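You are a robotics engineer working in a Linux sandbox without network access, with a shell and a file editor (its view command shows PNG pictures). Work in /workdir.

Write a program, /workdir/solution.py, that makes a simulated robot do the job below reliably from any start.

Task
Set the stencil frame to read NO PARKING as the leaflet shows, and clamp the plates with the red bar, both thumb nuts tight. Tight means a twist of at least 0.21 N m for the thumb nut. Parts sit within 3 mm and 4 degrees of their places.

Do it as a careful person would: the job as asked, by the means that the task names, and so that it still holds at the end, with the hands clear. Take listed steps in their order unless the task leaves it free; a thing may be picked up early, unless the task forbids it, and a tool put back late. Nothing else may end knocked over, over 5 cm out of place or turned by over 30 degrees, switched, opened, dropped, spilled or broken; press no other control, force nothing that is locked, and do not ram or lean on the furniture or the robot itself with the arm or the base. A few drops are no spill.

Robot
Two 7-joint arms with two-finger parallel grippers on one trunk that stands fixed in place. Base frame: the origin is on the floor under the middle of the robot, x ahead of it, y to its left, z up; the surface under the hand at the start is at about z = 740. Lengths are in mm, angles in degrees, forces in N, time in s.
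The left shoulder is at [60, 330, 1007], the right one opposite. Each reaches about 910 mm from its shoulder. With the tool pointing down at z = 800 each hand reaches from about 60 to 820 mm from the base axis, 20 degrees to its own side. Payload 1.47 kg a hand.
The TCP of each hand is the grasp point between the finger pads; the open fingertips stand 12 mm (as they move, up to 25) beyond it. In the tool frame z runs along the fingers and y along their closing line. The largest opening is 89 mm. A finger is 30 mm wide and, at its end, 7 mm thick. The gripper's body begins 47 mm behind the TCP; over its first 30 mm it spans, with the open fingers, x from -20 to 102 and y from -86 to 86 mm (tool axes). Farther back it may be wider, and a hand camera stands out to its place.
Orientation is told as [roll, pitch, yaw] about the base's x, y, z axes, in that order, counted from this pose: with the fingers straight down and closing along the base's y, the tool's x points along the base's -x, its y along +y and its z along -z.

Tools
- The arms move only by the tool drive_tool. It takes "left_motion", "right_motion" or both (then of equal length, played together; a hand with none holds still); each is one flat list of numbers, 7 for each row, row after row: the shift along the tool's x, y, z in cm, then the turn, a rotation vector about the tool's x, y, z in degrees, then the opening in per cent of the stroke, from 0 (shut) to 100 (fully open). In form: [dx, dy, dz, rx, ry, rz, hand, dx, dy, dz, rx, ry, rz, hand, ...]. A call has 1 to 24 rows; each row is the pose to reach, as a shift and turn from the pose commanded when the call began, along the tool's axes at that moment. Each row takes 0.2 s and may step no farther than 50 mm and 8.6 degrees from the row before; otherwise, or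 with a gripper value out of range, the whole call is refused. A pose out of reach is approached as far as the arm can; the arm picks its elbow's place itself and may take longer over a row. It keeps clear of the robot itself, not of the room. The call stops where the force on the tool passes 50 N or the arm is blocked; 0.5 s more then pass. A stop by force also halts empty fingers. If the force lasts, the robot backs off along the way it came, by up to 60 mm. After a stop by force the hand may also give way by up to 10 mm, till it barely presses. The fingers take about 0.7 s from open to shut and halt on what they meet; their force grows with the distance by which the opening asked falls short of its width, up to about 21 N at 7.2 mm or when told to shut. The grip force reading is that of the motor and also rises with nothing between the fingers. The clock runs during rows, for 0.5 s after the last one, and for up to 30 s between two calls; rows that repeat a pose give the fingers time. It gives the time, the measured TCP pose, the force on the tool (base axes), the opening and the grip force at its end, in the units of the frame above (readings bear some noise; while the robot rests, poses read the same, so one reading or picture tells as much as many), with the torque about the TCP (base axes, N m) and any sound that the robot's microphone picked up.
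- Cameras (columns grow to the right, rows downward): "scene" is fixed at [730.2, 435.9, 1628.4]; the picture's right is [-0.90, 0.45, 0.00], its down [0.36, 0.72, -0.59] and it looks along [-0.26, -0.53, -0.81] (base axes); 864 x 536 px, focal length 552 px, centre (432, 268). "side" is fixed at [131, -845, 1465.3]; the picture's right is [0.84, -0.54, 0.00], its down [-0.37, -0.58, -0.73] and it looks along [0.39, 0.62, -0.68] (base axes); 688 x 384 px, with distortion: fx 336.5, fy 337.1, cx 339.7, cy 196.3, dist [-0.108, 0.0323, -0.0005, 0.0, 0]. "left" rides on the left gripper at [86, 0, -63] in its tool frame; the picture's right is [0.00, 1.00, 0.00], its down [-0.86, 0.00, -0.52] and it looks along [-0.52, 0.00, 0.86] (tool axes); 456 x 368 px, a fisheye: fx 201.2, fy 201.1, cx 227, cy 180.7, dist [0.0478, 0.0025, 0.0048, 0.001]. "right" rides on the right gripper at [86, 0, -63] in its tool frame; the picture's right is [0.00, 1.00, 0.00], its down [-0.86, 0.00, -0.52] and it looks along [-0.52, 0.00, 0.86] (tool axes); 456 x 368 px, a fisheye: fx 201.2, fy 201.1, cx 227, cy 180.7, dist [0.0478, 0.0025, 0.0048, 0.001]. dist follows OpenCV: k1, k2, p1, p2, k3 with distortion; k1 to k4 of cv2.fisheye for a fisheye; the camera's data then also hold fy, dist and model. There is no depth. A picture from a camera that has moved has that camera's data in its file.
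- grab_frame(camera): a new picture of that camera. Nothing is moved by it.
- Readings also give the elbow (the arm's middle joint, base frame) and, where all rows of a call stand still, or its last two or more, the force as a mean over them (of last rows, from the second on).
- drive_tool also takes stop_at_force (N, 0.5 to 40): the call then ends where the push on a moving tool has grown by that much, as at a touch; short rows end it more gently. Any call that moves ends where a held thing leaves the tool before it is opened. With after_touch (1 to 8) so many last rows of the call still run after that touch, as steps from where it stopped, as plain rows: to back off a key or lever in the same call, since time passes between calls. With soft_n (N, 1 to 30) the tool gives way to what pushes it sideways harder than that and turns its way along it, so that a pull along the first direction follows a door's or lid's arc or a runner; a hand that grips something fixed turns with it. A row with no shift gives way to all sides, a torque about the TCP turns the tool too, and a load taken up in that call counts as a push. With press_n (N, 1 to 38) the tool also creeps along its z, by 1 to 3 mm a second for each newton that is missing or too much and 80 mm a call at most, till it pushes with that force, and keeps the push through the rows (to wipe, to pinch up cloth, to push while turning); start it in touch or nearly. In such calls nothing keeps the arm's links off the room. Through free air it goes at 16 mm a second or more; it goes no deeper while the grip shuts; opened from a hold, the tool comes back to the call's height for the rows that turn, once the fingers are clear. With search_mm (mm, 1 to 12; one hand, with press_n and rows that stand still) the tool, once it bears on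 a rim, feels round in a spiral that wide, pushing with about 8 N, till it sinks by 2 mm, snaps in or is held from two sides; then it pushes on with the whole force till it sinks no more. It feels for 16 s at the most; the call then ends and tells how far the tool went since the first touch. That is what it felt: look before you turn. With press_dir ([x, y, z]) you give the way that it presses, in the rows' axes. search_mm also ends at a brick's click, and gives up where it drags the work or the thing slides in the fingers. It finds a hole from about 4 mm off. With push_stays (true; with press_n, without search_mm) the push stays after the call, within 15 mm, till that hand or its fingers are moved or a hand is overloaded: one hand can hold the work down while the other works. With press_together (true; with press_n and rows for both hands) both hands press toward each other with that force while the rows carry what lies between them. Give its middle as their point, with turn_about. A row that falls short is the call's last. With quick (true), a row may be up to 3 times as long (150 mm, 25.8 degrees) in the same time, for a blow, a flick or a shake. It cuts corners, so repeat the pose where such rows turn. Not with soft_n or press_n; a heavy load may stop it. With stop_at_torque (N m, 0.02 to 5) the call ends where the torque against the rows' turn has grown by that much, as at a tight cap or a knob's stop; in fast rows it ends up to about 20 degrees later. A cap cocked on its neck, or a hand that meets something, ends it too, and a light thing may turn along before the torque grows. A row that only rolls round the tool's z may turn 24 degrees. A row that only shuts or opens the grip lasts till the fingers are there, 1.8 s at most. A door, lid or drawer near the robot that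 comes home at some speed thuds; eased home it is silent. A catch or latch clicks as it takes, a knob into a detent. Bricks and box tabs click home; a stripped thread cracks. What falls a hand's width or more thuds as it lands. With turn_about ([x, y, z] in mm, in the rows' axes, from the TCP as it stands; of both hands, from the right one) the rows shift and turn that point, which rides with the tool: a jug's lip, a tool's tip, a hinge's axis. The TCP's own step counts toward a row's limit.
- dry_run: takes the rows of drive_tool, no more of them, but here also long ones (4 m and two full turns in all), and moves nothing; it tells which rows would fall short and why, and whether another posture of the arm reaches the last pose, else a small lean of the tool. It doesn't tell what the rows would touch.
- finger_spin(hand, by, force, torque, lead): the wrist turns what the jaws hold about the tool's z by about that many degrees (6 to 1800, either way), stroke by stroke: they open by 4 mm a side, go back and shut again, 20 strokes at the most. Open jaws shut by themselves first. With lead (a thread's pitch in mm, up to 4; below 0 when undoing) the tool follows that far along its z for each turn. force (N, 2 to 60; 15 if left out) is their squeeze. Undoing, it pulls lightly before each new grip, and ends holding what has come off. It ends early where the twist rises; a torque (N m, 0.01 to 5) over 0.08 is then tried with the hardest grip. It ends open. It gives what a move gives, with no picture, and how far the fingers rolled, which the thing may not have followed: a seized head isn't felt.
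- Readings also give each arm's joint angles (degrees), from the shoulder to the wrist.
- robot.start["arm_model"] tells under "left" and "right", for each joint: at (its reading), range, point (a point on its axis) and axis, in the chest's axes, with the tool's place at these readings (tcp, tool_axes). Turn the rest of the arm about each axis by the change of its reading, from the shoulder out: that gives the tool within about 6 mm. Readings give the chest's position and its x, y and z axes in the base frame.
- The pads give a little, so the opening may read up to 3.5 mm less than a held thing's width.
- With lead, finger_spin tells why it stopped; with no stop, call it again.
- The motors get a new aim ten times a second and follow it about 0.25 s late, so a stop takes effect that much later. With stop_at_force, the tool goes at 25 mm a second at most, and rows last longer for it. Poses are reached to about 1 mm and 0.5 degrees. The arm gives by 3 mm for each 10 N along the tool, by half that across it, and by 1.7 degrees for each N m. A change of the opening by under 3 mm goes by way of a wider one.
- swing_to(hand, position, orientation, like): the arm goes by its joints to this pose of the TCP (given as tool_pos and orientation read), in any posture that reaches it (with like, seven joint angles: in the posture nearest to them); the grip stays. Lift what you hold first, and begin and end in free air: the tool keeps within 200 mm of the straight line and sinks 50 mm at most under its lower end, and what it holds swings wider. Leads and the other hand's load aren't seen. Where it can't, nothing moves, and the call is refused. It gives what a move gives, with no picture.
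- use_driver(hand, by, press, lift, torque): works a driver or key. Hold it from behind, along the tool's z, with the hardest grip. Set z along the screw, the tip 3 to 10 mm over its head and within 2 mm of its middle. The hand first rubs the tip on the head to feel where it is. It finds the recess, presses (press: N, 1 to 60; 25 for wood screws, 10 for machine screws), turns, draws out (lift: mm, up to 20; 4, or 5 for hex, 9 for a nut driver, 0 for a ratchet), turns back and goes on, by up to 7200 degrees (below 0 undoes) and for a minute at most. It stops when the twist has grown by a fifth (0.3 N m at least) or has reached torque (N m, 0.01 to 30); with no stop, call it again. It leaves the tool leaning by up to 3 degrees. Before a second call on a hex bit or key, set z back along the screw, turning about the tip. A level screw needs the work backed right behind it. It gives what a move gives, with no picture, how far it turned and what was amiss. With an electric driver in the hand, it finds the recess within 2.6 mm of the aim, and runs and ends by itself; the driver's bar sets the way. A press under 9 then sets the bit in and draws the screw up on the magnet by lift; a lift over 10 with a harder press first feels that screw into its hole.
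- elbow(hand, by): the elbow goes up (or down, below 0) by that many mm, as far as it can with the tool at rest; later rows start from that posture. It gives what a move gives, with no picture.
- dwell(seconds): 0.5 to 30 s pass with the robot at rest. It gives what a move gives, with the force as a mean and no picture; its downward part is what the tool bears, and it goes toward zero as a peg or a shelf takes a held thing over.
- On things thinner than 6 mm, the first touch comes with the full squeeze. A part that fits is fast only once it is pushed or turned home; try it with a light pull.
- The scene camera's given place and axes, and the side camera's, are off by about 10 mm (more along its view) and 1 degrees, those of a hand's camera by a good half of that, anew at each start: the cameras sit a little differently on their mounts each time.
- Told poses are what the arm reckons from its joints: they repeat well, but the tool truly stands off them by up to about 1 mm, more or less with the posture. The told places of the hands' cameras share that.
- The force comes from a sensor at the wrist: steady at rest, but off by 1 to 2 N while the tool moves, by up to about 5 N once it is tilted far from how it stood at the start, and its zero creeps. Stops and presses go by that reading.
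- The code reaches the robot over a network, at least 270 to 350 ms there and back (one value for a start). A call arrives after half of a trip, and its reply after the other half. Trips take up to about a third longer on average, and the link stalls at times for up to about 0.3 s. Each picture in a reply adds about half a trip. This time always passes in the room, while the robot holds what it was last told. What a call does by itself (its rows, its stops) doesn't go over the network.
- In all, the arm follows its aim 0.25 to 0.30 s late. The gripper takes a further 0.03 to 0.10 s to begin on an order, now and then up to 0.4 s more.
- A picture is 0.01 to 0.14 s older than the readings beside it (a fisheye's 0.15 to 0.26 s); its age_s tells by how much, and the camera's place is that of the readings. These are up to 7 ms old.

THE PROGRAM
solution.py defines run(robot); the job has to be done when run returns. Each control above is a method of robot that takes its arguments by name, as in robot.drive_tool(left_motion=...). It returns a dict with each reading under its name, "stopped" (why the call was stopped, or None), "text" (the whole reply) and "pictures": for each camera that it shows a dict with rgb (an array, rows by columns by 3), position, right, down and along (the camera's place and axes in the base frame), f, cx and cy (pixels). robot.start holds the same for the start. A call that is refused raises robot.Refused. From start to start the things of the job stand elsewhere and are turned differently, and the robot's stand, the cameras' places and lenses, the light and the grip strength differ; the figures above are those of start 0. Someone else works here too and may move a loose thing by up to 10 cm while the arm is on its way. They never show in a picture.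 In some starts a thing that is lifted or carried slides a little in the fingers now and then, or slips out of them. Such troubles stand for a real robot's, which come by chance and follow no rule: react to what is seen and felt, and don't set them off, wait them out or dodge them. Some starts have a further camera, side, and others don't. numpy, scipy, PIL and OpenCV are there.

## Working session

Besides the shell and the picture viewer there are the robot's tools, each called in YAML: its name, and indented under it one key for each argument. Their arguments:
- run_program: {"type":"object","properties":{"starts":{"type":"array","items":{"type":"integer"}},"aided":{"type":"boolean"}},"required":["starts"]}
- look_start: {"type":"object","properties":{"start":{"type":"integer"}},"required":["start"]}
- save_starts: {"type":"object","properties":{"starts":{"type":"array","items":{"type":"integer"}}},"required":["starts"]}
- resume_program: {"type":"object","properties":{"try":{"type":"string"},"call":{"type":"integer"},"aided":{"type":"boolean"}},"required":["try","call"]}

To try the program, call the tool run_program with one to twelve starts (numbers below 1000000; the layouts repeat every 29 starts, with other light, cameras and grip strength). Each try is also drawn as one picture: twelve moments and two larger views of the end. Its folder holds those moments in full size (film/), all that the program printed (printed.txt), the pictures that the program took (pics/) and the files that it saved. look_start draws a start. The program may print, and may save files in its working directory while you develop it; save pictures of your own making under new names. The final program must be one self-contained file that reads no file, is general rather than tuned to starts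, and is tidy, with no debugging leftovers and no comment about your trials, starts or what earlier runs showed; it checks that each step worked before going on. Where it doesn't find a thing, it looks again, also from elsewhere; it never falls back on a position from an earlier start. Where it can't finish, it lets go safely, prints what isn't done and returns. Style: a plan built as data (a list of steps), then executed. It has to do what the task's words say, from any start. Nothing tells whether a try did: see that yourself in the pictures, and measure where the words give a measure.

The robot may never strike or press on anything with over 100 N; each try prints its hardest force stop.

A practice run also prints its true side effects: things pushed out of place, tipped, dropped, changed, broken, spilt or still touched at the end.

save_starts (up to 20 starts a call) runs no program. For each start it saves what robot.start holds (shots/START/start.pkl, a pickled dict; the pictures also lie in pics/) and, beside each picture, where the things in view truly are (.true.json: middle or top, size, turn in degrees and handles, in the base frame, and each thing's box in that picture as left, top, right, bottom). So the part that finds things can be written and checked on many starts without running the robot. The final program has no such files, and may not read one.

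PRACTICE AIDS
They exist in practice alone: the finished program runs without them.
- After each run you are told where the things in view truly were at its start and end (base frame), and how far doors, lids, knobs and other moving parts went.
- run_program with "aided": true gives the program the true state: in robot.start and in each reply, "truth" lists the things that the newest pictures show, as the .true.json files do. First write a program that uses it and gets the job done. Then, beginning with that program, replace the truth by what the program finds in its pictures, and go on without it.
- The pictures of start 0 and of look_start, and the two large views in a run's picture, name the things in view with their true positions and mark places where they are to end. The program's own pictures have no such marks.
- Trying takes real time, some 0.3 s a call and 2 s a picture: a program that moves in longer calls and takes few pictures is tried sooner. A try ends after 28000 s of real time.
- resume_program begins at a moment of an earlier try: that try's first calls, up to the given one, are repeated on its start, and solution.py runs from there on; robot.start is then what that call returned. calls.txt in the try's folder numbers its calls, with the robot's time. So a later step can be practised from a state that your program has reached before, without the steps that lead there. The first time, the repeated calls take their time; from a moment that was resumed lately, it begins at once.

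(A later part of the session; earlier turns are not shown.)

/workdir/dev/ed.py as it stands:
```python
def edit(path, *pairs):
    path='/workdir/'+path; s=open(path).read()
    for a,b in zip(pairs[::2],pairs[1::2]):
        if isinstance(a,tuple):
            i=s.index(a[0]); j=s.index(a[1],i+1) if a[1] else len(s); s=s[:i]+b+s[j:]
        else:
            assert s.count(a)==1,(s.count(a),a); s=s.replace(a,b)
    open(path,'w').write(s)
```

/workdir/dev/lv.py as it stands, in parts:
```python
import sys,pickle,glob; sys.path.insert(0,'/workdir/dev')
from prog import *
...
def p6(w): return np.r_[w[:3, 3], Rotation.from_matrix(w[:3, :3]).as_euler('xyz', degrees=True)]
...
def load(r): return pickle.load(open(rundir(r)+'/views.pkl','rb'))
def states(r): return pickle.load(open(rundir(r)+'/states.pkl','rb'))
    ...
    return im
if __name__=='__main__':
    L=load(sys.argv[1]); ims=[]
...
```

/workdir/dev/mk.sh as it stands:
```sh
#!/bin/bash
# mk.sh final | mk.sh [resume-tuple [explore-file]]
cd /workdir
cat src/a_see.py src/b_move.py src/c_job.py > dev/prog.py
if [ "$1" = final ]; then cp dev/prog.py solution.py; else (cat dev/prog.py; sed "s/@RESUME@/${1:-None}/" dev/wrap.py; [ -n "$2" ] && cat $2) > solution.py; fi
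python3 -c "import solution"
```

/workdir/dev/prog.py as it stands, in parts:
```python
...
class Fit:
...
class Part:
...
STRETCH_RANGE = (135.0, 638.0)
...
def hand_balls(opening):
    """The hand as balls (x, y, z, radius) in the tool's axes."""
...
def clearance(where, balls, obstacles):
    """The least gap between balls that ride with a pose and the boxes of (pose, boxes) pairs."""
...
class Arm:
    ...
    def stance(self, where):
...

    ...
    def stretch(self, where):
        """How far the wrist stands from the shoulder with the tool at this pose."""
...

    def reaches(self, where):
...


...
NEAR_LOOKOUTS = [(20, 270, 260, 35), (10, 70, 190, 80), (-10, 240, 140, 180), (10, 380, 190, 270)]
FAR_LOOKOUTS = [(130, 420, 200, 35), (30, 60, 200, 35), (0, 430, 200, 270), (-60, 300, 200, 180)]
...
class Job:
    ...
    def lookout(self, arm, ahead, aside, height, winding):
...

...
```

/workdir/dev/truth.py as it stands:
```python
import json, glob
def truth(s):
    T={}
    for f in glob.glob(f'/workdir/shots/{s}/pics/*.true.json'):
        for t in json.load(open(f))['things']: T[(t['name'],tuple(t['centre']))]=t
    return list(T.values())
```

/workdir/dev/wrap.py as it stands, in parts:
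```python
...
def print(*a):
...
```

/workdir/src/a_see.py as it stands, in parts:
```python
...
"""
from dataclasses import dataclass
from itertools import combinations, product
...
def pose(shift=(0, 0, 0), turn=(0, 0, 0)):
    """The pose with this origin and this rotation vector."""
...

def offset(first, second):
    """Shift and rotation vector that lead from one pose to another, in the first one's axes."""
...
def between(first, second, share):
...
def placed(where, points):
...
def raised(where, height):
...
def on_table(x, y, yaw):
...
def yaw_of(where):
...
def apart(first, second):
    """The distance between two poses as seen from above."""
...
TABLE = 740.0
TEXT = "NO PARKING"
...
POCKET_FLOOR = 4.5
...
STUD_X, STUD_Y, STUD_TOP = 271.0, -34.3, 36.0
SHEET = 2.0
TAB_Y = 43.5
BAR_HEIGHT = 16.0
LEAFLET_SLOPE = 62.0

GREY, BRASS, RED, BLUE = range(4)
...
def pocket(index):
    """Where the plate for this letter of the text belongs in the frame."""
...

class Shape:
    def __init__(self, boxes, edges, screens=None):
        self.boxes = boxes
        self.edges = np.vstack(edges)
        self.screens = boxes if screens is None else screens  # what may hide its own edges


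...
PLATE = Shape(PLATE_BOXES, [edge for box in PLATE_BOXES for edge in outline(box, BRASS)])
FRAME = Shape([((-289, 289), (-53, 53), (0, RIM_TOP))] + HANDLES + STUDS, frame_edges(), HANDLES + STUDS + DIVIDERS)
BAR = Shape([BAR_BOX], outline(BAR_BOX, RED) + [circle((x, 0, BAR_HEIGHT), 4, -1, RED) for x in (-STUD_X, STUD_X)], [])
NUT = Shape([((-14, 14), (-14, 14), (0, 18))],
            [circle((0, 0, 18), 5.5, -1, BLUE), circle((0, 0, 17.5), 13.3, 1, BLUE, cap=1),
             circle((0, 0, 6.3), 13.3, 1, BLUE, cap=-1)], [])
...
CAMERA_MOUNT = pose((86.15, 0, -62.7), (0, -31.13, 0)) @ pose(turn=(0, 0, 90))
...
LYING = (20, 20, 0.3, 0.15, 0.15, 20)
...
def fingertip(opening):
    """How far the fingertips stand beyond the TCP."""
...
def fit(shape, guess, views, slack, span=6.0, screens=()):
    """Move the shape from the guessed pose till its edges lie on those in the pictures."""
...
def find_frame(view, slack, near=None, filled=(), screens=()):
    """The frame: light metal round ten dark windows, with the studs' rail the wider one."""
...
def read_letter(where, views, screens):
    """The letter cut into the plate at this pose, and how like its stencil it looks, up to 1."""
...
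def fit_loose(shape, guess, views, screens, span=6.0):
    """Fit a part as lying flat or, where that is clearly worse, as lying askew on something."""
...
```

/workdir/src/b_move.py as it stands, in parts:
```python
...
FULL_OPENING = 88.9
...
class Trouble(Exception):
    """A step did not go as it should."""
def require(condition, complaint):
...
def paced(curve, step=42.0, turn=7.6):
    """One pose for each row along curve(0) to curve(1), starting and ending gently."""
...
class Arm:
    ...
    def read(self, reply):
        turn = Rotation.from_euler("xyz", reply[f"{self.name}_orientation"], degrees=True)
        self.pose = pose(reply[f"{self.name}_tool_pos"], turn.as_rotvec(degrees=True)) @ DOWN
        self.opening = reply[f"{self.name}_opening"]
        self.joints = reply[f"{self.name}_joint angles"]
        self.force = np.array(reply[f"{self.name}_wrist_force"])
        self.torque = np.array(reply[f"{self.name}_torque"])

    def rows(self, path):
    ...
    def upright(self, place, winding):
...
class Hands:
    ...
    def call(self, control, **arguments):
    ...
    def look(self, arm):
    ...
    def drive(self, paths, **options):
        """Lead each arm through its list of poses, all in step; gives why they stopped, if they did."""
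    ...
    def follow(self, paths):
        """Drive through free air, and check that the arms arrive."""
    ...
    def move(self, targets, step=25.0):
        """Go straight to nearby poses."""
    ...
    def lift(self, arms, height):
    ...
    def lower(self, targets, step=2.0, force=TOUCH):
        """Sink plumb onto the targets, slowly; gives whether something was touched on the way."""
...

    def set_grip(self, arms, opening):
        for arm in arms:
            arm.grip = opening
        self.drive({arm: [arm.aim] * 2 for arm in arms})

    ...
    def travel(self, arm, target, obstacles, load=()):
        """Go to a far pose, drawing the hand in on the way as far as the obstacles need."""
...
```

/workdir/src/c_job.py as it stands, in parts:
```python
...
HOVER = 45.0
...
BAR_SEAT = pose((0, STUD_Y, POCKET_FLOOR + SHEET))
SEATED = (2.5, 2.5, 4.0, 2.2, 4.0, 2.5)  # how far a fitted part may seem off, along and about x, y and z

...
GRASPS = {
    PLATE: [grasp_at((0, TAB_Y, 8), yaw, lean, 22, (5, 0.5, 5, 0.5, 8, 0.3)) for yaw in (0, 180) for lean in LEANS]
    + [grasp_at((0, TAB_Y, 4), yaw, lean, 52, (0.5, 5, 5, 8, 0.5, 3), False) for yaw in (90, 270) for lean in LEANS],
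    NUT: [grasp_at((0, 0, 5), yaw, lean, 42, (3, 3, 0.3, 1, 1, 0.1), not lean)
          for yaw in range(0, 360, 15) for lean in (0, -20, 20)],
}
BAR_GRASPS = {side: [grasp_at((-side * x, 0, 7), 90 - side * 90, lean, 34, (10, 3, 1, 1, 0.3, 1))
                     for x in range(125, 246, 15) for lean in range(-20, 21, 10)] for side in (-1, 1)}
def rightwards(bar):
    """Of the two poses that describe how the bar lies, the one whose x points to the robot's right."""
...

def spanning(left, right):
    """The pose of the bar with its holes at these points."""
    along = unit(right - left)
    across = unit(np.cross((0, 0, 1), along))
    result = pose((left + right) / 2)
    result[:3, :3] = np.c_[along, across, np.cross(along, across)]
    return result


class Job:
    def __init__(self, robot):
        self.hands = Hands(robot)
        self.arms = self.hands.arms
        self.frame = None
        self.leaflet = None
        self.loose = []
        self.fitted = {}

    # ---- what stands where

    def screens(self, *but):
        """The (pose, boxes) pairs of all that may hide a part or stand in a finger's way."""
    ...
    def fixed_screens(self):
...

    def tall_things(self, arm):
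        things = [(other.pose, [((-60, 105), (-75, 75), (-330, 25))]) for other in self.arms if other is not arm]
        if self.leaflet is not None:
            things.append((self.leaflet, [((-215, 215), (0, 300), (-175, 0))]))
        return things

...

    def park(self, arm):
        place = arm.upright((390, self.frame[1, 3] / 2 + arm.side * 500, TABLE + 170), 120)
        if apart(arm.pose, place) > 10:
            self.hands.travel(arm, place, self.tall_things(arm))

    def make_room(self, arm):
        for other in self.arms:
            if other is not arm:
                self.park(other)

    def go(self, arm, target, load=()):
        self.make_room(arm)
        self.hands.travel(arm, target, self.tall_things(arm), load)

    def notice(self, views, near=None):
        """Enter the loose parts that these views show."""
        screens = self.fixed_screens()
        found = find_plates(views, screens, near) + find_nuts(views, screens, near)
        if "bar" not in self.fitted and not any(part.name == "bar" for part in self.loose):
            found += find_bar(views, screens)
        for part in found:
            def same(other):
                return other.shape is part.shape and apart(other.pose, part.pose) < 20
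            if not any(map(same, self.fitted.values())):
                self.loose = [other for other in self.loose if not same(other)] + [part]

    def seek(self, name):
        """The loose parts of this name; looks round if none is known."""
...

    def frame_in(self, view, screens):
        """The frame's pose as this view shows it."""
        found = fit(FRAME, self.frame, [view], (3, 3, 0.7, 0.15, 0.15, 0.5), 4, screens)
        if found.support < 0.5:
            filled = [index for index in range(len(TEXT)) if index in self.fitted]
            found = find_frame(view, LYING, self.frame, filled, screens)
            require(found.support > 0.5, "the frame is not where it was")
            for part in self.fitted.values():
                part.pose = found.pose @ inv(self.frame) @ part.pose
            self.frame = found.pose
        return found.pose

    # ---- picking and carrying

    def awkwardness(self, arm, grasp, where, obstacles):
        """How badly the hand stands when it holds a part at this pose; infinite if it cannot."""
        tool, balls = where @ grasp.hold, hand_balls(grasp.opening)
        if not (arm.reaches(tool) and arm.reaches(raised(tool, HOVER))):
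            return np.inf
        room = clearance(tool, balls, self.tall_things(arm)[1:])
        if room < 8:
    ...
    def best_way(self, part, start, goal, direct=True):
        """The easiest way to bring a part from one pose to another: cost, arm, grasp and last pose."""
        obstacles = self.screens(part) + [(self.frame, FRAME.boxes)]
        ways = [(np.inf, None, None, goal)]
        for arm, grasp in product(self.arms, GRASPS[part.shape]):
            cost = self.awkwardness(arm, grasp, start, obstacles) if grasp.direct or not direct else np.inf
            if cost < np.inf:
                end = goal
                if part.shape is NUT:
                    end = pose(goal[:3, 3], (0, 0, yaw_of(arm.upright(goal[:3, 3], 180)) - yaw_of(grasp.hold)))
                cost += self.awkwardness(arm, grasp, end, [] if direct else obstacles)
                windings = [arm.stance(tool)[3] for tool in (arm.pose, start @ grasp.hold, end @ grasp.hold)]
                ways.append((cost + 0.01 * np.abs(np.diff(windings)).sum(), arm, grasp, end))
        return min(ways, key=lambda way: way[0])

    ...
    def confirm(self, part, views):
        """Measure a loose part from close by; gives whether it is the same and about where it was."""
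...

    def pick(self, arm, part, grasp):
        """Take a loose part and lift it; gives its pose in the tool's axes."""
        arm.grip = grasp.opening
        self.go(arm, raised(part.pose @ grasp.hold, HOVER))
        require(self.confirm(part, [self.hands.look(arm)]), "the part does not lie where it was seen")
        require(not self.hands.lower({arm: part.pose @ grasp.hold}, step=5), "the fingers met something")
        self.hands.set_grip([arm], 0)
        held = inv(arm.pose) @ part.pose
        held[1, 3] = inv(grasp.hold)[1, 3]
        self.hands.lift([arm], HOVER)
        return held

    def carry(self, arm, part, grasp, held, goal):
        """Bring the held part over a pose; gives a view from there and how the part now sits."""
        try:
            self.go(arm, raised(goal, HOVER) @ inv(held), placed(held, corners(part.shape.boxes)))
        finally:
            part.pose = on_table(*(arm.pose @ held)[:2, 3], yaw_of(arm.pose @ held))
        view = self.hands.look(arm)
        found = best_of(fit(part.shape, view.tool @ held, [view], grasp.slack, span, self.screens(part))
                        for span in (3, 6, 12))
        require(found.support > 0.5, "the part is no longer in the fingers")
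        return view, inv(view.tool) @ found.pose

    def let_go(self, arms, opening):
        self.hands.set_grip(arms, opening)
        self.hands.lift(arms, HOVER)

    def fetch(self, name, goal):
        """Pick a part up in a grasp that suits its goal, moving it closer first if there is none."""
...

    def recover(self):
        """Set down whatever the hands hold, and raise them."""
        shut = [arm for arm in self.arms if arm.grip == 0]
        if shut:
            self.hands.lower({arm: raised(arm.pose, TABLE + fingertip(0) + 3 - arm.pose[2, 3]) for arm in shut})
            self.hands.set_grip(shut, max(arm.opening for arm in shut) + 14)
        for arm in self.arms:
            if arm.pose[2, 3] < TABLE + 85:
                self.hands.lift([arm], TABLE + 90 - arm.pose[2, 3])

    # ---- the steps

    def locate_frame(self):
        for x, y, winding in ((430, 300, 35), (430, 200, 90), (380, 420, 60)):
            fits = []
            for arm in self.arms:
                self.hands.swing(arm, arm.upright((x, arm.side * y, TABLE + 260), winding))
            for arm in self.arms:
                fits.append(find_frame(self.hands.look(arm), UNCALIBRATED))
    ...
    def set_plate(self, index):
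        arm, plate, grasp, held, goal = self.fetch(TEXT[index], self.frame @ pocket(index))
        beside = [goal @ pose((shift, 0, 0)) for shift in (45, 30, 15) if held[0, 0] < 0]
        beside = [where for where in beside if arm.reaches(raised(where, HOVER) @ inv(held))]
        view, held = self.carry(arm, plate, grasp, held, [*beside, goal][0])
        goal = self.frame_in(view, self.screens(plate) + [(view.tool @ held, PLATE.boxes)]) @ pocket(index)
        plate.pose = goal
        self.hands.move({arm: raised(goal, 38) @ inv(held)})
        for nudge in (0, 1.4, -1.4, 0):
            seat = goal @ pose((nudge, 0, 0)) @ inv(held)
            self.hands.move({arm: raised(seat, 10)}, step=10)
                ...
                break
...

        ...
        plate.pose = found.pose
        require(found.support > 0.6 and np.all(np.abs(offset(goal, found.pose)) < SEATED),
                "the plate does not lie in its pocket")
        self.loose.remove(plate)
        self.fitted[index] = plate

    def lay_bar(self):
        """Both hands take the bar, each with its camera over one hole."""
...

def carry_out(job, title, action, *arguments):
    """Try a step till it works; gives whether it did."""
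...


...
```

View /workdir/v/b.png

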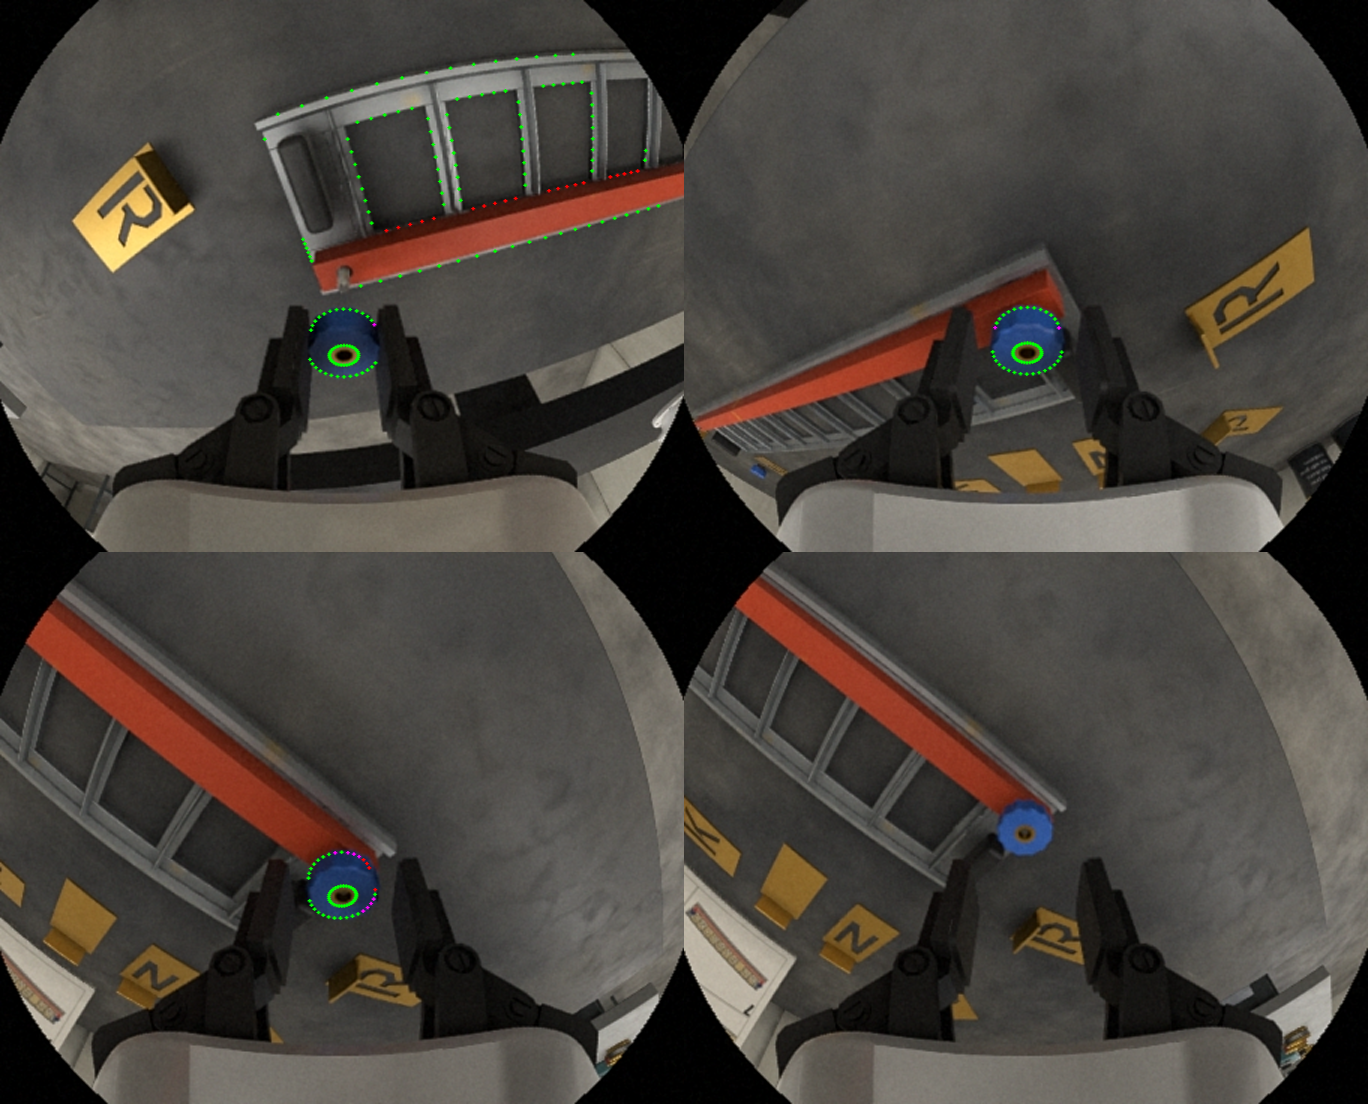

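```bash
cd /workdir && cat > dev/e3.py <<'EOF'
from ed import edit
edit('src/b_move.py',
'''        self.force = np.array(reply[f"{self.name}_wrist_force"])
        self.torque = np.array(reply[f"{self.name}_torque"])
''','''
    def holds_something(self):
        return self.grip == 0 and self.opening > 1
''',
'''    def set_grip(self, arms, opening):''','''    def wiggle(self, arms, radius):
        """Go round in a level spiral and back to its middle."""
        spiral = [pose(pose(turn=(0, 0, 1080 * share))[:3, 0] * radius * share) for share in np.linspace(0, 1, 46)]
        self.drive({arm: [step @ arm.aim for step in spiral] + [arm.aim] * 2 for arm in arms})

    def feel_in(self, arm, radius):
        """Press lightly and feel round till the held thing sinks."""
        self.drive({arm: [arm.aim] * 4}, press_n=8, search_mm=radius)
        arm.aim = arm.pose

    def spin(self, arm, angle, torque):
        """Screw in what is between the fingers; gives whether the twist rose to the torque."""
        reply = self.call("finger_spin", hand=arm.name, by=float(angle), torque=torque, lead=THREAD_PITCH)
        arm.aim, arm.grip = arm.pose, arm.opening
        return "rose to the torque" in (reply["stopped"] or "")

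    def set_grip(self, arms, opening):''')
edit('src/a_see.py','''BAR_HEIGHT = 16.0
''','''BAR_HEIGHT = 16.0
THREAD_PITCH = 1.0
''',
'''class Shape:''','''def stud(side):
    """The top of the stud at the start (-1) or the end (1) of the text."""
    return pose((side * STUD_X, STUD_Y, STUD_TOP))


class Shape:''')
edit('src/c_job.py',
'''SEATED = (''','''NUT_SEAT_HEIGHT = TABLE + POCKET_FLOOR + SHEET + BAR_HEIGHT
SNUG, TIGHT = 0.1, 0.3  # N m
SEATED = (''',
'''def spanning(''','''def seated(found, goal):
    return found.support > 0.6 and np.all(np.abs(offset(goal, found.pose)) < SEATED)


def spanning(''',
'''        self.fitted = {}
''','''        self.fitted = {}
        self.sources = {}  # where each loaded hand stood as it took its part
''',
('    def make_room(','    def notice('),'''    def go(self, arm, target, load=()):
        other = self.other(arm)
        if min(other.side * (other.pose[1, 3] - where[1, 3]) for where in (arm.pose, target)) < 380:
            self.park(other)
        self.hands.travel(arm, target, self.tall_things(arm), load)

''',
'''    def tall_things(self, arm):
        things = [(other.pose, [((-60, 105), (-75, 75), (-330, 25))]) for other in self.arms if other is not arm]
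''','''    def other(self, arm):
        return next(other for other in self.arms if other is not arm)

    def tall_things(self, arm):
        things = [(self.other(arm).pose, [((-60, 105), (-75, 75), (-330, 25))])]
''',
'''    def park(self, arm):''','''    def facing_frame(self, arm, place):
        """The upright tool pose at this place that has the camera most nearly over the frame."""
        mark = self.frame @ pose((0.97 * placed(inv(self.frame), place)[0], 50, 0))
        tools = [arm.upright(place, winding) for winding in range(35, 330, 5)]
        return min(tools, key=lambda tool: apart(tool @ CAMERA_MOUNT, mark))

    def park(self, arm):''',
('    def frame_in(','    # ---- picking'),'''    def frame_in(self, view, screens):
        """The frame's pose as this view shows it; takes note if the frame has shifted."""
        found = fit(FRAME, self.frame, [view], (3, 3, 0.7, 0.15, 0.15, 0.5), 4, screens)
        if found.support < 0.5:
            filled = [index for index in range(len(TEXT)) if index in self.fitted]
            found = find_frame(view, LYING, self.frame, filled, screens)
            require(found.support > 0.5, "the frame is not where it was")
        shift = on_table(*found.pose[:2, 3], yaw_of(found.pose)) @ inv(self.frame)
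        if apart(shift @ view.camera, view.camera) > 2:
            self.frame = shift @ self.frame
            for part in self.fitted.values():
                part.pose = shift @ part.pose
        return found.pose

''',
'''yaw_of(arm.upright(goal[:3, 3], 180)) - yaw_of(grasp.hold)))''','''yaw_of(facing[arm]) - yaw_of(grasp.hold)))''',
'''        ways = [(np.inf, None, None, goal)]
        for arm, grasp in product''','''        facing = {arm: self.facing_frame(arm, goal[:3, 3]) for arm in self.arms}
        ways = [(np.inf, None, None, goal)]
        for arm, grasp in product''',
('    def pick(','    def carry('),'''    def take(self, targets):
        """Sink onto these grasps, shut the fingers and lift."""
        require(not self.hands.lower(targets, step=5), "the fingers met something")
        self.hands.set_grip(targets, 0)
        require(all(arm.holds_something() for arm in targets), "the fingers closed on nothing")
        self.sources = {arm: arm.pose for arm in targets}
        self.hands.lift(targets, HOVER)

    def pick(self, arm, part, grasp):
        """Take a loose part and lift it; gives its pose in the tool's axes."""
        arm.grip = grasp.opening
        self.go(arm, raised(part.pose @ grasp.hold, HOVER))
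        require(self.confirm(part, [self.hands.look(arm)]), "the part does not lie where it was seen")
        self.take({arm: part.pose @ grasp.hold})
        held = inv(self.sources[arm]) @ part.pose
        held[1, 3] = inv(grasp.hold)[1, 3]
        return held

''',
'''        self.hands.set_grip(arms, opening)
        self.hands.lift(arms, HOVER)
''','''        self.hands.set_grip(arms, opening)
        self.sources = {}
        self.hands.lift(arms, HOVER)
''',
('    def recover(','    # ---- the steps'),'''    def bring_back(self):
        """Bring the held part back over the place where it was taken."""
        targets = {arm: raised(source, HOVER) for arm, source in self.sources.items()}
        self.hands.lift(targets, max(2, *(target[2, 3] - arm.pose[2, 3] for arm, target in targets.items())))
        if len(targets) == 1:
            self.go(*targets.popitem())
        else:
            self.hands.move(targets, step=15)

    def recover(self):
        """Set down whatever the hands hold, where it came from if they can, and raise them."""
        if self.sources and all(arm.holds_something() for arm in self.sources):
            with suppress(Trouble):
                self.bring_back()
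        self.sources = {}
        loaded = [arm for arm in self.arms if arm.holds_something()]
        if loaded:
            self.hands.lower({arm: raised(arm.pose, TABLE + fingertip(0) + 3 - arm.pose[2, 3]) for arm in loaded})
            self.hands.set_grip(loaded, max(arm.opening for arm in loaded) + 14)
        for arm in self.arms:
            if arm.pose[2, 3] < TABLE + 85:
                self.hands.lift([arm], TABLE + 90 - arm.pose[2, 3])

''',
'''            self.make_room(arm)
            for lookout''','''            self.park(self.other(arm))
            for lookout''',
'''        require(found.support > 0.6 and np.all(np.abs(offset(goal, found.pose)) < SEATED),
                "the plate does not lie in its pocket")
''','''        require(seated(found, goal), "the plate does not lie in its pocket")
''',
('    def lay_bar(','def carry_out'),'''    def check_text(self):
        """Read the plates in the frame, and set again those that are amiss."""
        for index in range(len(TEXT)):
            if index not in self.fitted:
                self.set_plate(index)
        for half in (range(5), range(5, 10)):
            middle = self.frame @ pocket(half[2]) @ pose((0, -70, 110))
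            arm = self.arms[0] if middle[1, 3] > self.frame[1, 3] else self.arms[1]
            arm.grip = FULL_OPENING
            self.go(arm, self.facing_frame(arm, middle[:3, 3]))
            view = self.hands.look(arm)
            frame = self.frame_in(view, self.screens())
            for index in half:
                plate, goal = self.fitted.pop(index), frame @ pocket(index)
                found = fit_loose(PLATE, goal, [view], self.fixed_screens(), 4)
                if seated(found, goal) and read_letter(found.pose, [view], self.fixed_screens())[0] == TEXT[index]:
                    self.fitted[index] = plate
                else:
                    self.loose.append(plate)
        require(len(self.fitted) == len(TEXT), "a plate is amiss")

    def pick_bar(self, bar):
        """Both hands take the bar, each with its camera over one hole; gives their poses in its axes."""
        bar.pose, goal = rightwards(bar.pose), rightwards(self.frame @ BAR_SEAT)
        obstacles = self.screens(bar) + [(self.frame, FRAME.boxes)]
        grasps, views = {}, []
        for arm in self.arms:
            costs = [self.awkwardness(arm, grasp, bar.pose, obstacles) + self.awkwardness(arm, grasp, goal, [])
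                     + 0.1 * abs(abs((grasp.hold @ CAMERA_MOUNT)[0, 3]) - STUD_X) for grasp in BAR_GRASPS[arm.side]]
            require(min(costs) < np.inf, "the bar is out of reach")
            grasps[arm] = BAR_GRASPS[arm.side][np.argmin(costs)]
        for arm in sorted(self.arms, key=lambda arm: arm.side * (arm.pose[1, 3] - self.frame[1, 3])):
            arm.grip = grasps[arm].opening
            self.hands.travel(arm, raised(bar.pose @ grasps[arm].hold, HOVER), self.tall_things(arm))
            views.append(self.hands.look(arm))
        require(self.confirm(bar, views), "the bar does not lie where it was seen")
        self.take({arm: bar.pose @ grasp.hold for arm, grasp in grasps.items()})
        return {arm: inv(bar.pose) @ source for arm, source in self.sources.items()}

    def lay_bar(self):
        bar = self.seek("bar")[0]
        holds = self.pick_bar(bar)
        beside = rightwards(self.frame @ BAR_SEAT @ pose((0, -40, HOVER - 3)))
        way = paced(lambda share: between(raised(bar.pose, HOVER), beside, share), step=25, turn=2)
        self.hands.follow({arm: [where @ hold for where in way] for arm, hold in holds.items()})

        holes, studs = [], []
        for arm in self.arms:
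            view = self.hands.look(arm)
            found = fit(BAR, view.tool @ inv(holds[arm]), [view], BAR_GRASPS[arm.side][0].slack)
            require(found.support > 0.5, "the bar is no longer in the fingers")
            frame = self.frame_in(view, self.screens(bar) + [(found.pose, BAR.boxes)])
            holes.append(placed(found.pose, (-arm.side * STUD_X, 0, 0)))
            studs.append(placed(rightwards(frame @ BAR_SEAT), (-arm.side * STUD_X, 0, 0)))
        goal = spanning(*studs)
        seats = {arm: goal @ inv(spanning(*holes)) @ arm.pose for arm in self.arms}

        def over_seats(height):
            return {arm: raised(seat, height) for arm, seat in seats.items()}

        def gap():
            return max(arm.pose[2, 3] - seat[2, 3] for arm, seat in seats.items())

        self.hands.move(over_seats(42), step=15)
        self.hands.move(over_seats(35))
        self.hands.lower(over_seats(-3), force=8)
        if gap() > 20:
            self.hands.wiggle(self.arms, 3.5)
            self.hands.lower(over_seats(-3), force=8)
        require(gap() < 20, "the bar does not go over the studs")
        self.let_go(self.arms, 32)

        found = fit_loose(BAR, goal, [self.hands.look(arm) for arm in self.arms], [], 4)
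        bar.pose = found.pose
        require(seated(found, goal), "the bar does not lie on the plates")
        self.loose.remove(bar)
        self.fitted["bar"] = bar

    def set_nut(self, side):
        arm, nut, grasp, held, goal = self.fetch("nut", self.frame @ stud(side))
        view, held = self.carry(arm, nut, grasp, held, raised(goal, -20))
        goal[:3, 3] = (self.frame_in(view, self.screens(nut) + [(view.tool @ held, NUT.boxes)]) @ stud(side))[:3, 3]
        self.hands.move({arm: raised(goal, 5) @ inv(held)}, step=10)
        self.hands.lower({arm: raised(goal, -8) @ inv(held)}, step=1)
        if offset(goal, arm.pose @ held)[2] > -3:
            self.hands.feel_in(arm, 4)
        require(offset(goal, arm.pose @ held)[2] < -3, "the nut does not go on the stud")
        nut.pose = arm.pose @ held
        self.hands.spin(arm, 450, SNUG)
        self.let_go([arm], grasp.opening)
        self.sight_nut(arm, nut, side)
        self.loose.remove(nut)
        self.fitted["nut", side] = nut

    def sight_nut(self, arm, nut, side):
        """Measure a nut on its stud; gives the tool pose in which to turn it."""
        grasp = GRASPS[NUT][0]
        arm.grip = grasp.opening
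        self.go(arm, raised(self.facing_frame(arm, (nut.pose @ grasp.hold)[:3, 3]), 25))
        view = self.hands.look(arm)
        x, y, _ = (self.frame_in(view, self.screens()) @ stud(side))[:3, 3]
        found = fit(NUT, pose((x, y, nut.pose[2, 3])), [view], (0.3, 0.3, 10, 0.3, 0.3, 0.1))
        require(found.support > 0.6 and norm(found.pose[:2, 3] - (x, y)) < 3, "the nut is not on its stud")
        nut.pose = pose(found.pose[:3, 3])
        return self.facing_frame(arm, (nut.pose @ grasp.hold)[:3, 3])

    def turn_nut(self, side, torque, play=-np.inf):
        """Screw a nut down till it takes this torque, or has only this much play over the bar."""
        nut, resists = self.fitted["nut", side], False
        arm = self.arms[0] if nut.pose[1, 3] > self.frame[1, 3] else self.arms[1]
        for _ in range(6):
            tool = self.sight_nut(arm, nut, side)
            gap = nut.pose[2, 3] - NUT_SEAT_HEIGHT
            if resists or gap < play + 0.5:
                require(gap < 2, "the nut binds above the bar")
                return
            require(not self.hands.lower({arm: tool}, step=5), "the fingers met something")
            resists = self.hands.spin(arm, min(900, 360 * (gap - play) / THREAD_PITCH), torque)
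            self.hands.lift([arm], 25)
        raise Trouble("the nut does not go down")

    def withdraw(self):
        for arm in self.arms:
            self.hands.lift([arm], 40)
            self.park(arm)


# The studs stand beyond the plates, so a nut that bears alone would lever the bar's other end up.
PLAN = [
    ("find the frame", Job.locate_frame),
    ("find the parts", Job.survey),
    *((f"set plate {index + 1}, '{letter}'", Job.set_plate, index) for index, letter in enumerate(TEXT)),
    ("check the text", Job.check_text),
    ("lay the bar over the studs", Job.lay_bar),
    ("set the first nut on its stud", Job.set_nut, -1),
    ("run the first nut down", Job.turn_nut, -1, SNUG, 1.0),
    ("set the second nut on its stud", Job.set_nut, 1),
    ("run the second nut down", Job.turn_nut, 1, SNUG),
    ("tighten the first nut", Job.turn_nut, -1, TIGHT),
    ("tighten the second nut", Job.turn_nut, 1, TIGHT),
    ("check that the first nut is still tight", Job.turn_nut, -1, TIGHT),
    ("take the hands away", Job.withdraw),
]


''')
edit('src/a_see.py','from dataclasses','from contextlib import suppress\nfrom dataclasses')
EOF
cd dev && python3 e3.py && cd .. && dev/mk.sh && cat dev/t7.py | head -50; head -40 dev/t6.py
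```

```text
from lv import *
for r in ('008','009_start0'):
    L=load(r); S=states(r)
    for i,e in enumerate(L):
        s=[s for s in S.values() if s['calls']<e['call']][-1]
        if e['who'] not in ('carry','set_plate'): continue
        scr=[(raised(t[2],0),SH[t[1]].boxes) for t in s['fitted'].values()]
        v=mk(e); v.tool=raised(v.tool,0.5); g=e['fits'][0][1]
        if e['who']=='carry':
            g=raised(g,.5)
            a=fit(PLATE,g,[v],(.5,.5,.1,.3,.1,.3),2.5,scr); b=fit(PLATE,g,[v],(5,.5,5,.5,8,.3),6,scr)
            if i%2: print(i,'held %.2f'%a.support,offset(g,a.pose),'%.2f'%b.support,offset(g,b.pose))
        else:
            a=fit_loose(PLATE,g,[v],scr+[(s['frame'],FRAME.screens)],4); print(i,'   seat %.2f'%a.support,offset(g,a.pose))
from lv import *
L=load('008'); S=states('008'); F=S[2]['frame']
def groups():
    G={}
    for i in range(10):
        w=placed(pocket(i),[(-20.5,-24.2,0),(20.5,-24.2,0),(20.5,36,0),(-20.5,36,0)])
        for n,a,b in zip(('foot','side','top','side'),w,np.roll(w,-1,0)): G[(n,i,tuple(a))]=line(a,b,5,np.cross((0,0,1),b-a),GREY)
    for x in range(-280,280,70):
        G[('lipin',x)]=line((x,-47.6,RIM_TOP),(x+70,-47.6,RIM_TOP),6,(0,1,0),GREY)
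        for s in (-1,1): G[('lip%d'%s,x)]=line((x,s*51.3,RIM_TOP),(x+70,s*51.3,RIM_TOP),6,(0,s,0),GREY)
    for s in (-1,1): G[('end',s)]=line((s*289,-45,4),(s*289,45,4),3,(s,0,0),GREY)
    return G
G=groups(); D={}
thin=[((x-.1,x+.1),(-23,46),(4,9)) for x in 51*np.arange(-5,6)]
for e in L[2:]:
    ff=[f for f in e['fits'] if f[0]=='FRAME']
    if not ff: continue
    v=mk(e,S[2]['mounts'][e['name']=='right']); eye=placed(inv(F),v.camera[:3,3])
    for k,ed in G.items():
        m,miss,found=v.match_edges(Shape([], [ed],HANDLES+STUDS+thin),F,3,ff[0][6])
        if found.sum()<4: continue
        o=unit(ed[0,6:9]); p=ed[:,:3].mean(0)
        if norm(eye-p)>290: continue
        D.setdefault(k[0],[]).append((-(eye-p)@o/(eye-p)[2],np.median((miss/(m[:,:3]@o))[found]),e['name']=='right'))
ims=[]
for k,d in D.items():
    im=np.full((250,250,3),255,np.uint8)
    for g in range(-3,4): cv2.line(im,(0,125-40*g),(250,125-40*g),(200,200,200) if g else 0); cv2.line(im,(125+60*g,0),(125+60*g,250),(200,200,200) if g else 0)
    for x,y,c in d: cv2.circle(im,(int(125+60*x),int(125-40*y)),2,(0,0,255) if c else (255,0,0),-1)
    cv2.putText(im,k,(5,20),0,.6,(0,0,0)); cv2.rectangle(im,(0,0),(249,249),0); ims.append(im)
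ims+=[0*im]*(8-len(ims)); cv2.imwrite('v/a.png',np.vstack([np.hstack(ims[:4]),np.hstack(ims[4:])]))
```

```bash
cd /workdir && cat > dev/e4.py <<'EOF'
from ed import edit
edit('src/c_job.py','''        self.sight_nut(arm, nut, side)
        self.loose.remove(nut)
''','''        self.loose.remove(nut)
        self.sight_nut(arm, nut, side)
''')
EOF
cd dev && python3 e4.py && cd .. && dev/mk.sh && python3 - <<'EOF'
import sys; sys.path.insert(0,'dev')
from truth import truth
from lv import *
for t in truth(0)[:20]:
    if 'letter' not in t['name'] or ' k ' in t['name'] or ' p ' in t['name']: print({k:v for k,v in t.items() if k not in('box',)})
s=states('009_start0')[2]; print(p6(s['frame']),p6(s['leaflet'])); print([(t[0],p6(t[2])[[0,1,5]]) for t in s['loose']])
EOF
head -30 dev/t2.py
```

```text
{'name': 'stencil frame', 'centre': [388.0, -145.0, 758.0], 'size': [578.0, 106.0, 36.0], 'yaw': -92.0, 'tilt': 0, 'foot_top_z': [740.0, 776.0]}
{'name': 'blank plate', 'centre': [732.0, 123.0, 750.0], 'size': [47.0, 90.0, 20.0], 'yaw': 80.0, 'tilt': 0, 'foot_top_z': [740.0, 760.0], 'handles': [[689.0, 131.0, 753.0]]}
{'name': 'letter p plate', 'centre': [354.0, 286.0, 750.0], 'size': [47.0, 90.0, 20.0], 'yaw': -20.0, 'tilt': 0, 'foot_top_z': [740.0, 760.0], 'handles': [[369.0, 327.0, 753.0]]}
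{'name': 'letter k plate', 'centre': [563.0, -85.0, 750.0], 'size': [47.0, 90.0, 20.0], 'yaw': -85.0, 'tilt': 0, 'foot_top_z': [740.0, 760.0], 'handles': [[606.0, -82.0, 753.0]]}
{'name': 'clamp bar', 'centre': [287.0, -134.0, 748.0], 'size': [572.0, 18.0, 16.0], 'yaw': -92.0, 'tilt': 0, 'foot_top_z': [740.0, 756.0]}
{'name': 'thumb nut', 'centre': [234.0, 31.0, 749.0], 'size': [28.0, 28.0, 18.0], 'yaw': 154.0, 'tilt': 0, 'foot_top_z': [740.0, 758.0]}
{'name': 'thumb nut', 'centre': [499.0, -520.0, 749.0], 'size': [28.0, 28.0, 18.0], 'yaw': -150.0, 'tilt': 0, 'foot_top_z': [740.0, 758.0]}
{'name': 'leaflet', 'centre': [781.0, -164.0, 873.0], 'size': [420.0, 193.0, 265.0], 'yaw': -80.0, 'tilt': 0, 'foot_top_z': [740.0, 1005.0]}
[ 387.23 -145.02  740.      0.      0.    -92.15] [ 685.61 -181.54  745.3    60.11    0.29  -79.75]
[('I', array([ 391.45, -565.72,  -47.68])), ('G', array([ 521.2 , -169.57,   78.08])), ('N', array([511.32, 211.06, 175.87])), ('R', array([589.73,  57.61,  20.67])), (' ', array([732.11, 122.61,  79.27])), ('N', array([ 649.5 , -468.67,   -0.83])), ('K', array([562.34, -85.83, -85.25])), ('P', array([355.08, 285.64, -19.9 ])), ('A', array([ 570.16, -356.37,  -94.02])), ('O', array([ 512.92, -255.86,  -91.36])), ('nut', array([ 498.75, -520.18,    0.  ])), ('nut', array([233.07,  31.41,   0.  ])), ('bar', array([ 287.  , -134.32,   88.15]))]
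from t1 import *
L=pickle.load(open('runs/005_start0/log.pkl','rb'))
offs=[]
for e in L:
    p=e['pic']; v=mkview(p,e['st'],e['cam']); c=np.eye(4); c[:3,:3]=np.c_[p['right'],p['down'],p['along']]; c[:3,3]=p['position']
    offs.append(offset(v.arm.pose,c@inv(CAMERA_MOUNT)))
with np.printoptions(precision=3): print(np.mean(offs,0),np.std(offs,0))
O=[]
for s in range(29):
    d=pickle.load(open(f'shots/{s}/start.pkl','rb')); T=truth(s); F=[t for t in T if 'frame' in t['name']][0]
    offs=[offset(mkview(d['pictures'][h],d,h).arm.pose,mkview(d['pictures'][h],d,h).tool) for h in ('left','right')]; O+=offs
    P=lambda t: on_table(*t['centre'][:2],t['yaw'])
    views=[]; fl=[]
    for h in ('left','right'):
        v=mkview(d['pictures'][h],d,h); f=find_frame(v,(20,20,10,1.5,1.5,5),near=P(F))
        g=find_frame(v,(20,20,10,1.5,1.5,5),near=P(F)@pose(turn=(0,0,180)))
        fl+=[f.support,g.support]
        if apart(f.pose,P(F))<40:
            v.arm.mount=inv(v.tool)@P(F)@inv(f.pose)@v.camera; views.append(v)
    t0=time.time()
    lf=find_leaflet(views); scr=[(lf.pose,LEAFLET.boxes)]
    e=Rotation.from_matrix(lf.pose[:3,:3]).as_euler('xyz',degrees=True)
    tl=[placed(inv(P(t)),lf.pose[:3,3]) for t in T if t['name']=='leaflet']
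    pl=[(p.name,p.pose) for p in find_plates(views,scr)]; nu=find_nuts(views,scr); ba=find_bar(views,scr)
    out=''
    for t in T:
        if 'plate' in t['name']:
            ch=' ' if 'blank' in t['name'] else t['name'].split()[1].upper()
            m=[(l,p) for l,p in pl if apart(p,P(t))<25]
            if len(m)!=1 or m[0][0]!=ch or abs(offset(P(t),m[0][1])[5])>6: out+=f' {ch}:{[(l,int(offset(P(t),p)[5])) for l,p in m]}'
```

```bash
cd /workdir && cat > dev/mock.py <<'EOF'
import sys,time; sys.path.insert(0,'/workdir/dev')
import prog as P, pickle
from lv import *
from truth import truth
def sim(s):
    st=pickle.load(open(f'/workdir/shots/{s}/start.pkl','rb')); T=truth(s)
    for k in (29,58,87,116):
        try: T+=[t for t in truth(s+k) if not any(u['name']==t['name'] and norm(np.subtract(u['centre'],t['centre']))<25 for u in T)]
        except Exception: pass
    job=P.Job(NS(start=st)); H=job.hands; out=[]
    W=lambda t: on_table(*t['centre'][:2],t['yaw'])
    for t in T:
        n=t['name']
        if 'frame' in n: job.frame=W(t)
        elif n=='leaflet': job.leaflet=W(t)@pose((0,-96.5,5),(61,0,0))
        elif 'plate' in n: job.loose.append(P.Part(' ' if 'blank' in n else n.split()[1].upper(),PLATE,W(t)))
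        elif 'nut' in n: job.loose.append(P.Part('nut',NUT,on_table(*t['centre'][:2],0)))
        elif 'bar' in n: job.loose.append(P.Part('bar',BAR,W(t)))
    if len(job.loose)!=13: out.append(f'[{len(job.loose)} parts]')
    def setp(arm,w):
        arm.pose=arm.aim=w; arm.opening=arm.grip or 5; arm.joints=[0]*6+[arm.stance(w)[3]-180]
    rows=[0]
    def drive(paths,**o):
        for arm,p in paths.items():
            if not all(STRETCH_RANGE[0]-5<arm.stretch(w)<STRETCH_RANGE[1]+5 for w in p): out.append('STRETCH')
            setp(arm,p[-1])
        rows[0]+=len(p)+5
    H.drive=drive; H.swing=setp
    H.look=lambda arm: NS(tool=arm.pose,camera=arm.pose@CAMERA_MOUNT,arm=arm)
    def spin(arm,a,t):
        arm.grip=41
        for p in job.fitted.values():
            if p.shape is NUT and apart(p.pose,arm.pose)<5: p.pose[2,3]=max(P.NUT_SEAT_HEIGHT,p.pose[2,3]-a/360); return p.pose[2,3]==P.NUT_SEAT_HEIGHT
    H.spin=spin
    P.fit=P.fit_loose=lambda sh,g,*a,**k: P.Fit(g,1.0)
    P.read_letter=lambda w,*a: (TEXT[int(round(placed(inv(job.frame),w[:3,3])[0]/51+4.5))],1)
    job.confirm=lambda *a: True
    pk=job.pick
    def pick(arm,part,g):
        c=job.awkwardness(arm,g,part.pose,job.screens(part)+[(job.frame,FRAME.boxes)])
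        if c>8 or not g.direct: out.append(f"{part.name}{arm.name[0]}:c{c:.0f}/l{g.lean}{'' if g.direct else 'x'}")
        n[0]+=1; return pk(arm,part,g)
    n=[0]; job.pick=pick
    for arm in job.arms:
        for l in NEAR_LOOKOUTS:
            c=clearance(job.lookout(arm,*l),hand_balls(89),job.tall_things(arm)[1:])
            if c<40 or not arm.reaches(job.lookout(arm,*l)): out.append(f'near{arm.name[0]}{l}:{c:.0f}')
        for l in FAR_LOOKOUTS:
            c=clearance(job.lookout(arm,*l),hand_balls(89),job.tall_things(arm)[1:])
            if c<20 or not arm.reaches(job.lookout(arm,*l)): out.append(f'far{arm.name[0]}{l}:{c:.0f}')
        setp(arm,job.lookout(arm,*NEAR_LOOKOUTS[-1]))
    t0=time.time()
    for title,a,*args in P.PLAN[2:]:
        try: a(job,*args)
        except Exception as e: out.append(f'!!{title}: {e!r}'[:90]); job.sources={}
    return f"{s} picks {n[0]} t{rows[0]*.2:.0f} cpu{time.time()-t0:.0f} "+' '.join(out)
if __name__=='__main__':
    from multiprocessing import Pool
    for r in Pool(2).imap(sim,[int(a) for a in sys.argv[1:]] or range(29)): print(r)
EOF
OMP_NUM_THREADS=1 python3 dev/mock.py
```

```text
0 picks 12 t394 cpu5 
1 picks 12 t388 cpu3  l:c10/l0
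2 picks 13 t411 cpu5 Rl:c6/l15x Nr:c8/l20
3 picks 12 t382 cpu4 
4 picks 12 t377 cpu2 
5 picks 12 t380 cpu2 Or:c10/l0 Kr:c18/l15 Gr:c13/l10
6 picks 12 t381 cpu2 Rl:c8/l20
7 picks 12 t382 cpu2 
8 picks 12 t382 cpu2 
9 picks 12 t382 cpu2 Ar:c8/l0 Kl:c8/l0
10 picks 13 t390 cpu5  l:c7/l15x Ar:c11/l20 Kr:c9/l20 !!set plate 9, 'N': Trouble('no hand can take the part where it lies') Gr:c8/l20x !!check the text: Trouble('no hand can take the part where it lies')
11 picks 13 t392 cpu4 Ol:c13/l20 Ir:c15/l10x
12 picks 12 t384 cpu3  l:c15/l10
13 picks 12 t388 cpu2 
14 picks 12 t381 cpu2 Nl:c9/l0  l:c17/l15 Kr:c12/l0
15 picks 12 t385 cpu2 Or:c12/l10 Kl:c11/l20 Nr:c15/l25
16 picks 12 t385 cpu2 Nl:c9/l15
17 picks 11 t353 cpu4 Rl:c9/l5 Kr:c19/l15 !!set plate 9, 'N': Trouble('no hand can take the part where it lies') !!check the text: Trouble('no hand can take the part where it lies')
18 picks 12 t387 cpu2 
19 picks 12 t378 cpu2 Kl:c18/l20 Gr:c18/l20
20 picks 12 t388 cpu4 
21 picks 12 t404 cpu6 Nr:c9/l5 Or:c8/l0 Kl:c17/l20 Nr:c24/l15 nutr:c10/l0
22 picks 13 t402 cpu4 Kl:c12/l20x
23 picks 12 t383 cpu3 Rl:c9/l0
24 picks 12 t423 cpu2 
25 picks 12 t382 cpu2 Ar:c11/l5
26 picks 12 t398 cpu3 nutr:c12/l0
27 picks 12 t403 cpu2 
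28 picks 12 t381 cpu3  r:c13/l5
```

```bash
cd /workdir && cat > dev/m3.py <<'EOF'
from mock import *
J={}
oi=P.Job.__init__
def init(self,r): oi(self,r); J['j']=self
P.Job.__init__=init
for s in (10,17):
    sim(s); job=J['j']; p=job.loose[0]; print(s,p.name,p6(p.pose),'frame',p6(job.frame),'leaf',p6(job.leaflet),'goal',(job.frame@pocket(8))[:2,3])
    for arm in job.arms:
        r=[]
        for g in P.GRASPS[PLATE]:
            t=p.pose@g.hold
            r.append((round(arm.stretch(t)),round(arm.stance(t)[3]),round(clearance(t,hand_balls(g.opening),job.tall_things(arm)[1:])),g.lean,g.direct))
        print(arm.name,sorted(r)[:8])
EOF
cd dev; python3 m3.py
```

```text
Traceback (most recent call last):
  File "/workdir/dev/m3.py", line 7, in <module>
    sim(s); job=J['j']; p=job.loose[0]; print(s,p.name,p6(p.pose),'frame',p6(job.frame),'leaf',p6(job.leaflet),'goal',(job.frame@pocket(8))[:2,3])
                                                                                               ~~^^^^^^^^^^^^^
  File "/workdir/dev/lv.py", line 6, in p6
    def p6(w): return np.r_[w[:3, 3], Rotation.from_matrix(w[:3, :3]).as_euler('xyz', degrees=True)]
                            ~^^^^^^^
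TypeError: 'NoneType' object is not subscriptable
```

```bash
cd /workdir/dev && sed -i "s/'leaf',p6(job.leaflet)/'leaf',job.leaflet is not None and p6(job.leaflet)/" m3.py && python3 m3.py; python3 -c "
from truth import truth
print([s for s in range(29) if not any(t['name']=='leaflet' for t in truth(s))]); print({t['name'] for t in truth(10)})"; ls ../shots/10/pics
```

```text
10 N [736. 187. 740.   0.   0. -94.] frame [565. -68. 740.   0.   0. -89.] leaf False goal [ 568.12 -246.47]
[1, 2, 4, 5, 6, 8, 10, 14, 15, 16, 17, 18, 19, 22, 25, 26, 27, 28]
{'letter p plate', 'letter r plate', 'letter n plate', 'letter i plate', 'blank plate', 'letter k plate', 'letter g plate', 'clamp bar', 'thumb nut', 'letter o plate', 'letter a plate', 'stencil frame'}
000_left.json
000_left.png
000_left.true.json
000_right.json
000_right.png
000_right.true.json
000_scene.json
000_scene.png
000_scene.true.json
000_side.json
000_side.png
000_side.true.jsonTraceback (most recent call last):
  File "/workdir/dev/m3.py", line 12, in <module>
    r.append((round(arm.stretch(t)),round(arm.stance(t)[3]),round(clearance(t,hand_balls(g.opening),job.tall_things(arm)[1:])),g.lean,g.direct))
                                                            ~~~~~^^^^^^^^^^^^^^^^^^^^^^^^^^^^^^^^^^^^^^^^^^^^^^^^^^^^^^^^^^^^^
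OverflowError: cannot convert float infinity to integer
```

```bash
cd /workdir/dev && sed -i "s/round(clearance(t,hand_balls(g.opening),job.tall_things(arm)\[1:\]))/round(min(999,clearance(t,hand_balls(g.opening),job.tall_things(arm)[1:])))/" m3.py && python3 m3.py; python3 -c "
from truth import truth
from lv import *
for s in range(29):
    T={t['name']:t for t in truth(s)}
    if 'leaflet' in T: print(s,T['stencil frame']['centre'][:2],np.subtract(T['leaflet']['centre'],T['stencil frame']['centre'])[:2],T['leaflet']['yaw'],end=' | ')
for r in ('010_start10','010_start28'): s=states(r)[2]; print(p6(s['frame']),p6(s['leaflet']))
"
```

```text
10 N [736. 187. 740.   0.   0. -94.] frame [565. -68. 740.   0.   0. -89.] leaf False goal [ 568.12 -246.47]
left [(553, 8, 999, 25, False), (553, 188, 999, 25, False), (571, 8, 999, 20, False), (571, 188, 999, 20, False), (591, 8, 999, 15, False), (591, 188, 999, 15, False), (612, 8, 999, 10, False), (612, 188, 999, 10, False)]
right [(727, 40, 999, 25, False), (727, 220, 999, 25, False), (741, 40, 999, 20, False), (741, 220, 999, 20, False), (742, 129, 999, 25, True), (742, 309, 999, 25, True), (754, 129, 999, 20, True), (754, 309, 999, 20, True)]
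17 N [791. 225. 740.   0.   0. -57.] frame [ 539. -145.  740.    0.    0.  -94.] leaf False goal [ 526.55 -323.07]
left [(615, 40, 999, 25, False), (615, 220, 999, 25, False), (629, 39, 999, 20, False), (629, 219, 999, 20, False), (631, 128, 999, 25, True), (631, 308, 999, 25, True), (642, 129, 999, 20, True), (642, 309, 999, 20, True)]
right [(779, 4, 999, 25, False), (779, 184, 999, 25, False), (798, 4, 999, 20, False), (798, 184, 999, 20, False), (818, 4, 999, 15, False), (818, 184, 999, 15, False), (839, 4, 999, 10, False), (839, 184, 999, 10, False)]
0 [388.0, -145.0] [393. -19.] -80.0 | 3 [456.0, -68.0] [367. -81.] -89.0 | 7 [408.0, -100.0] [ 369. -116.] -92.0 | 9 [471.0, -35.0] [360.  54.] -83.0 | 11 [512.0, 73.0] [366. -86.] -103.0 | 12 [398.0, -43.0] [394.  22.] -80.0 | 13 [413.0, 34.0] [380. -26.] -94.0 | 20 [443.0, -21.0] [384.  82.] -87.0 | 21 [402.0, -113.0] [323.  84.] -88.0 | 23 [395.0, -73.0] [398. -40.] -83.0 | 24 [383.0, -2.0] [407. -41.] -79.0 | [564.15 -67.85 740.     0.     0.   -88.89] [825.07 -61.37 743.8   59.77  -0.03 -97.82]
[ 516.92 -123.91  740.      0.      0.    -88.96] [776.46 -51.43 743.67  59.25   0.11 -92.14]
```

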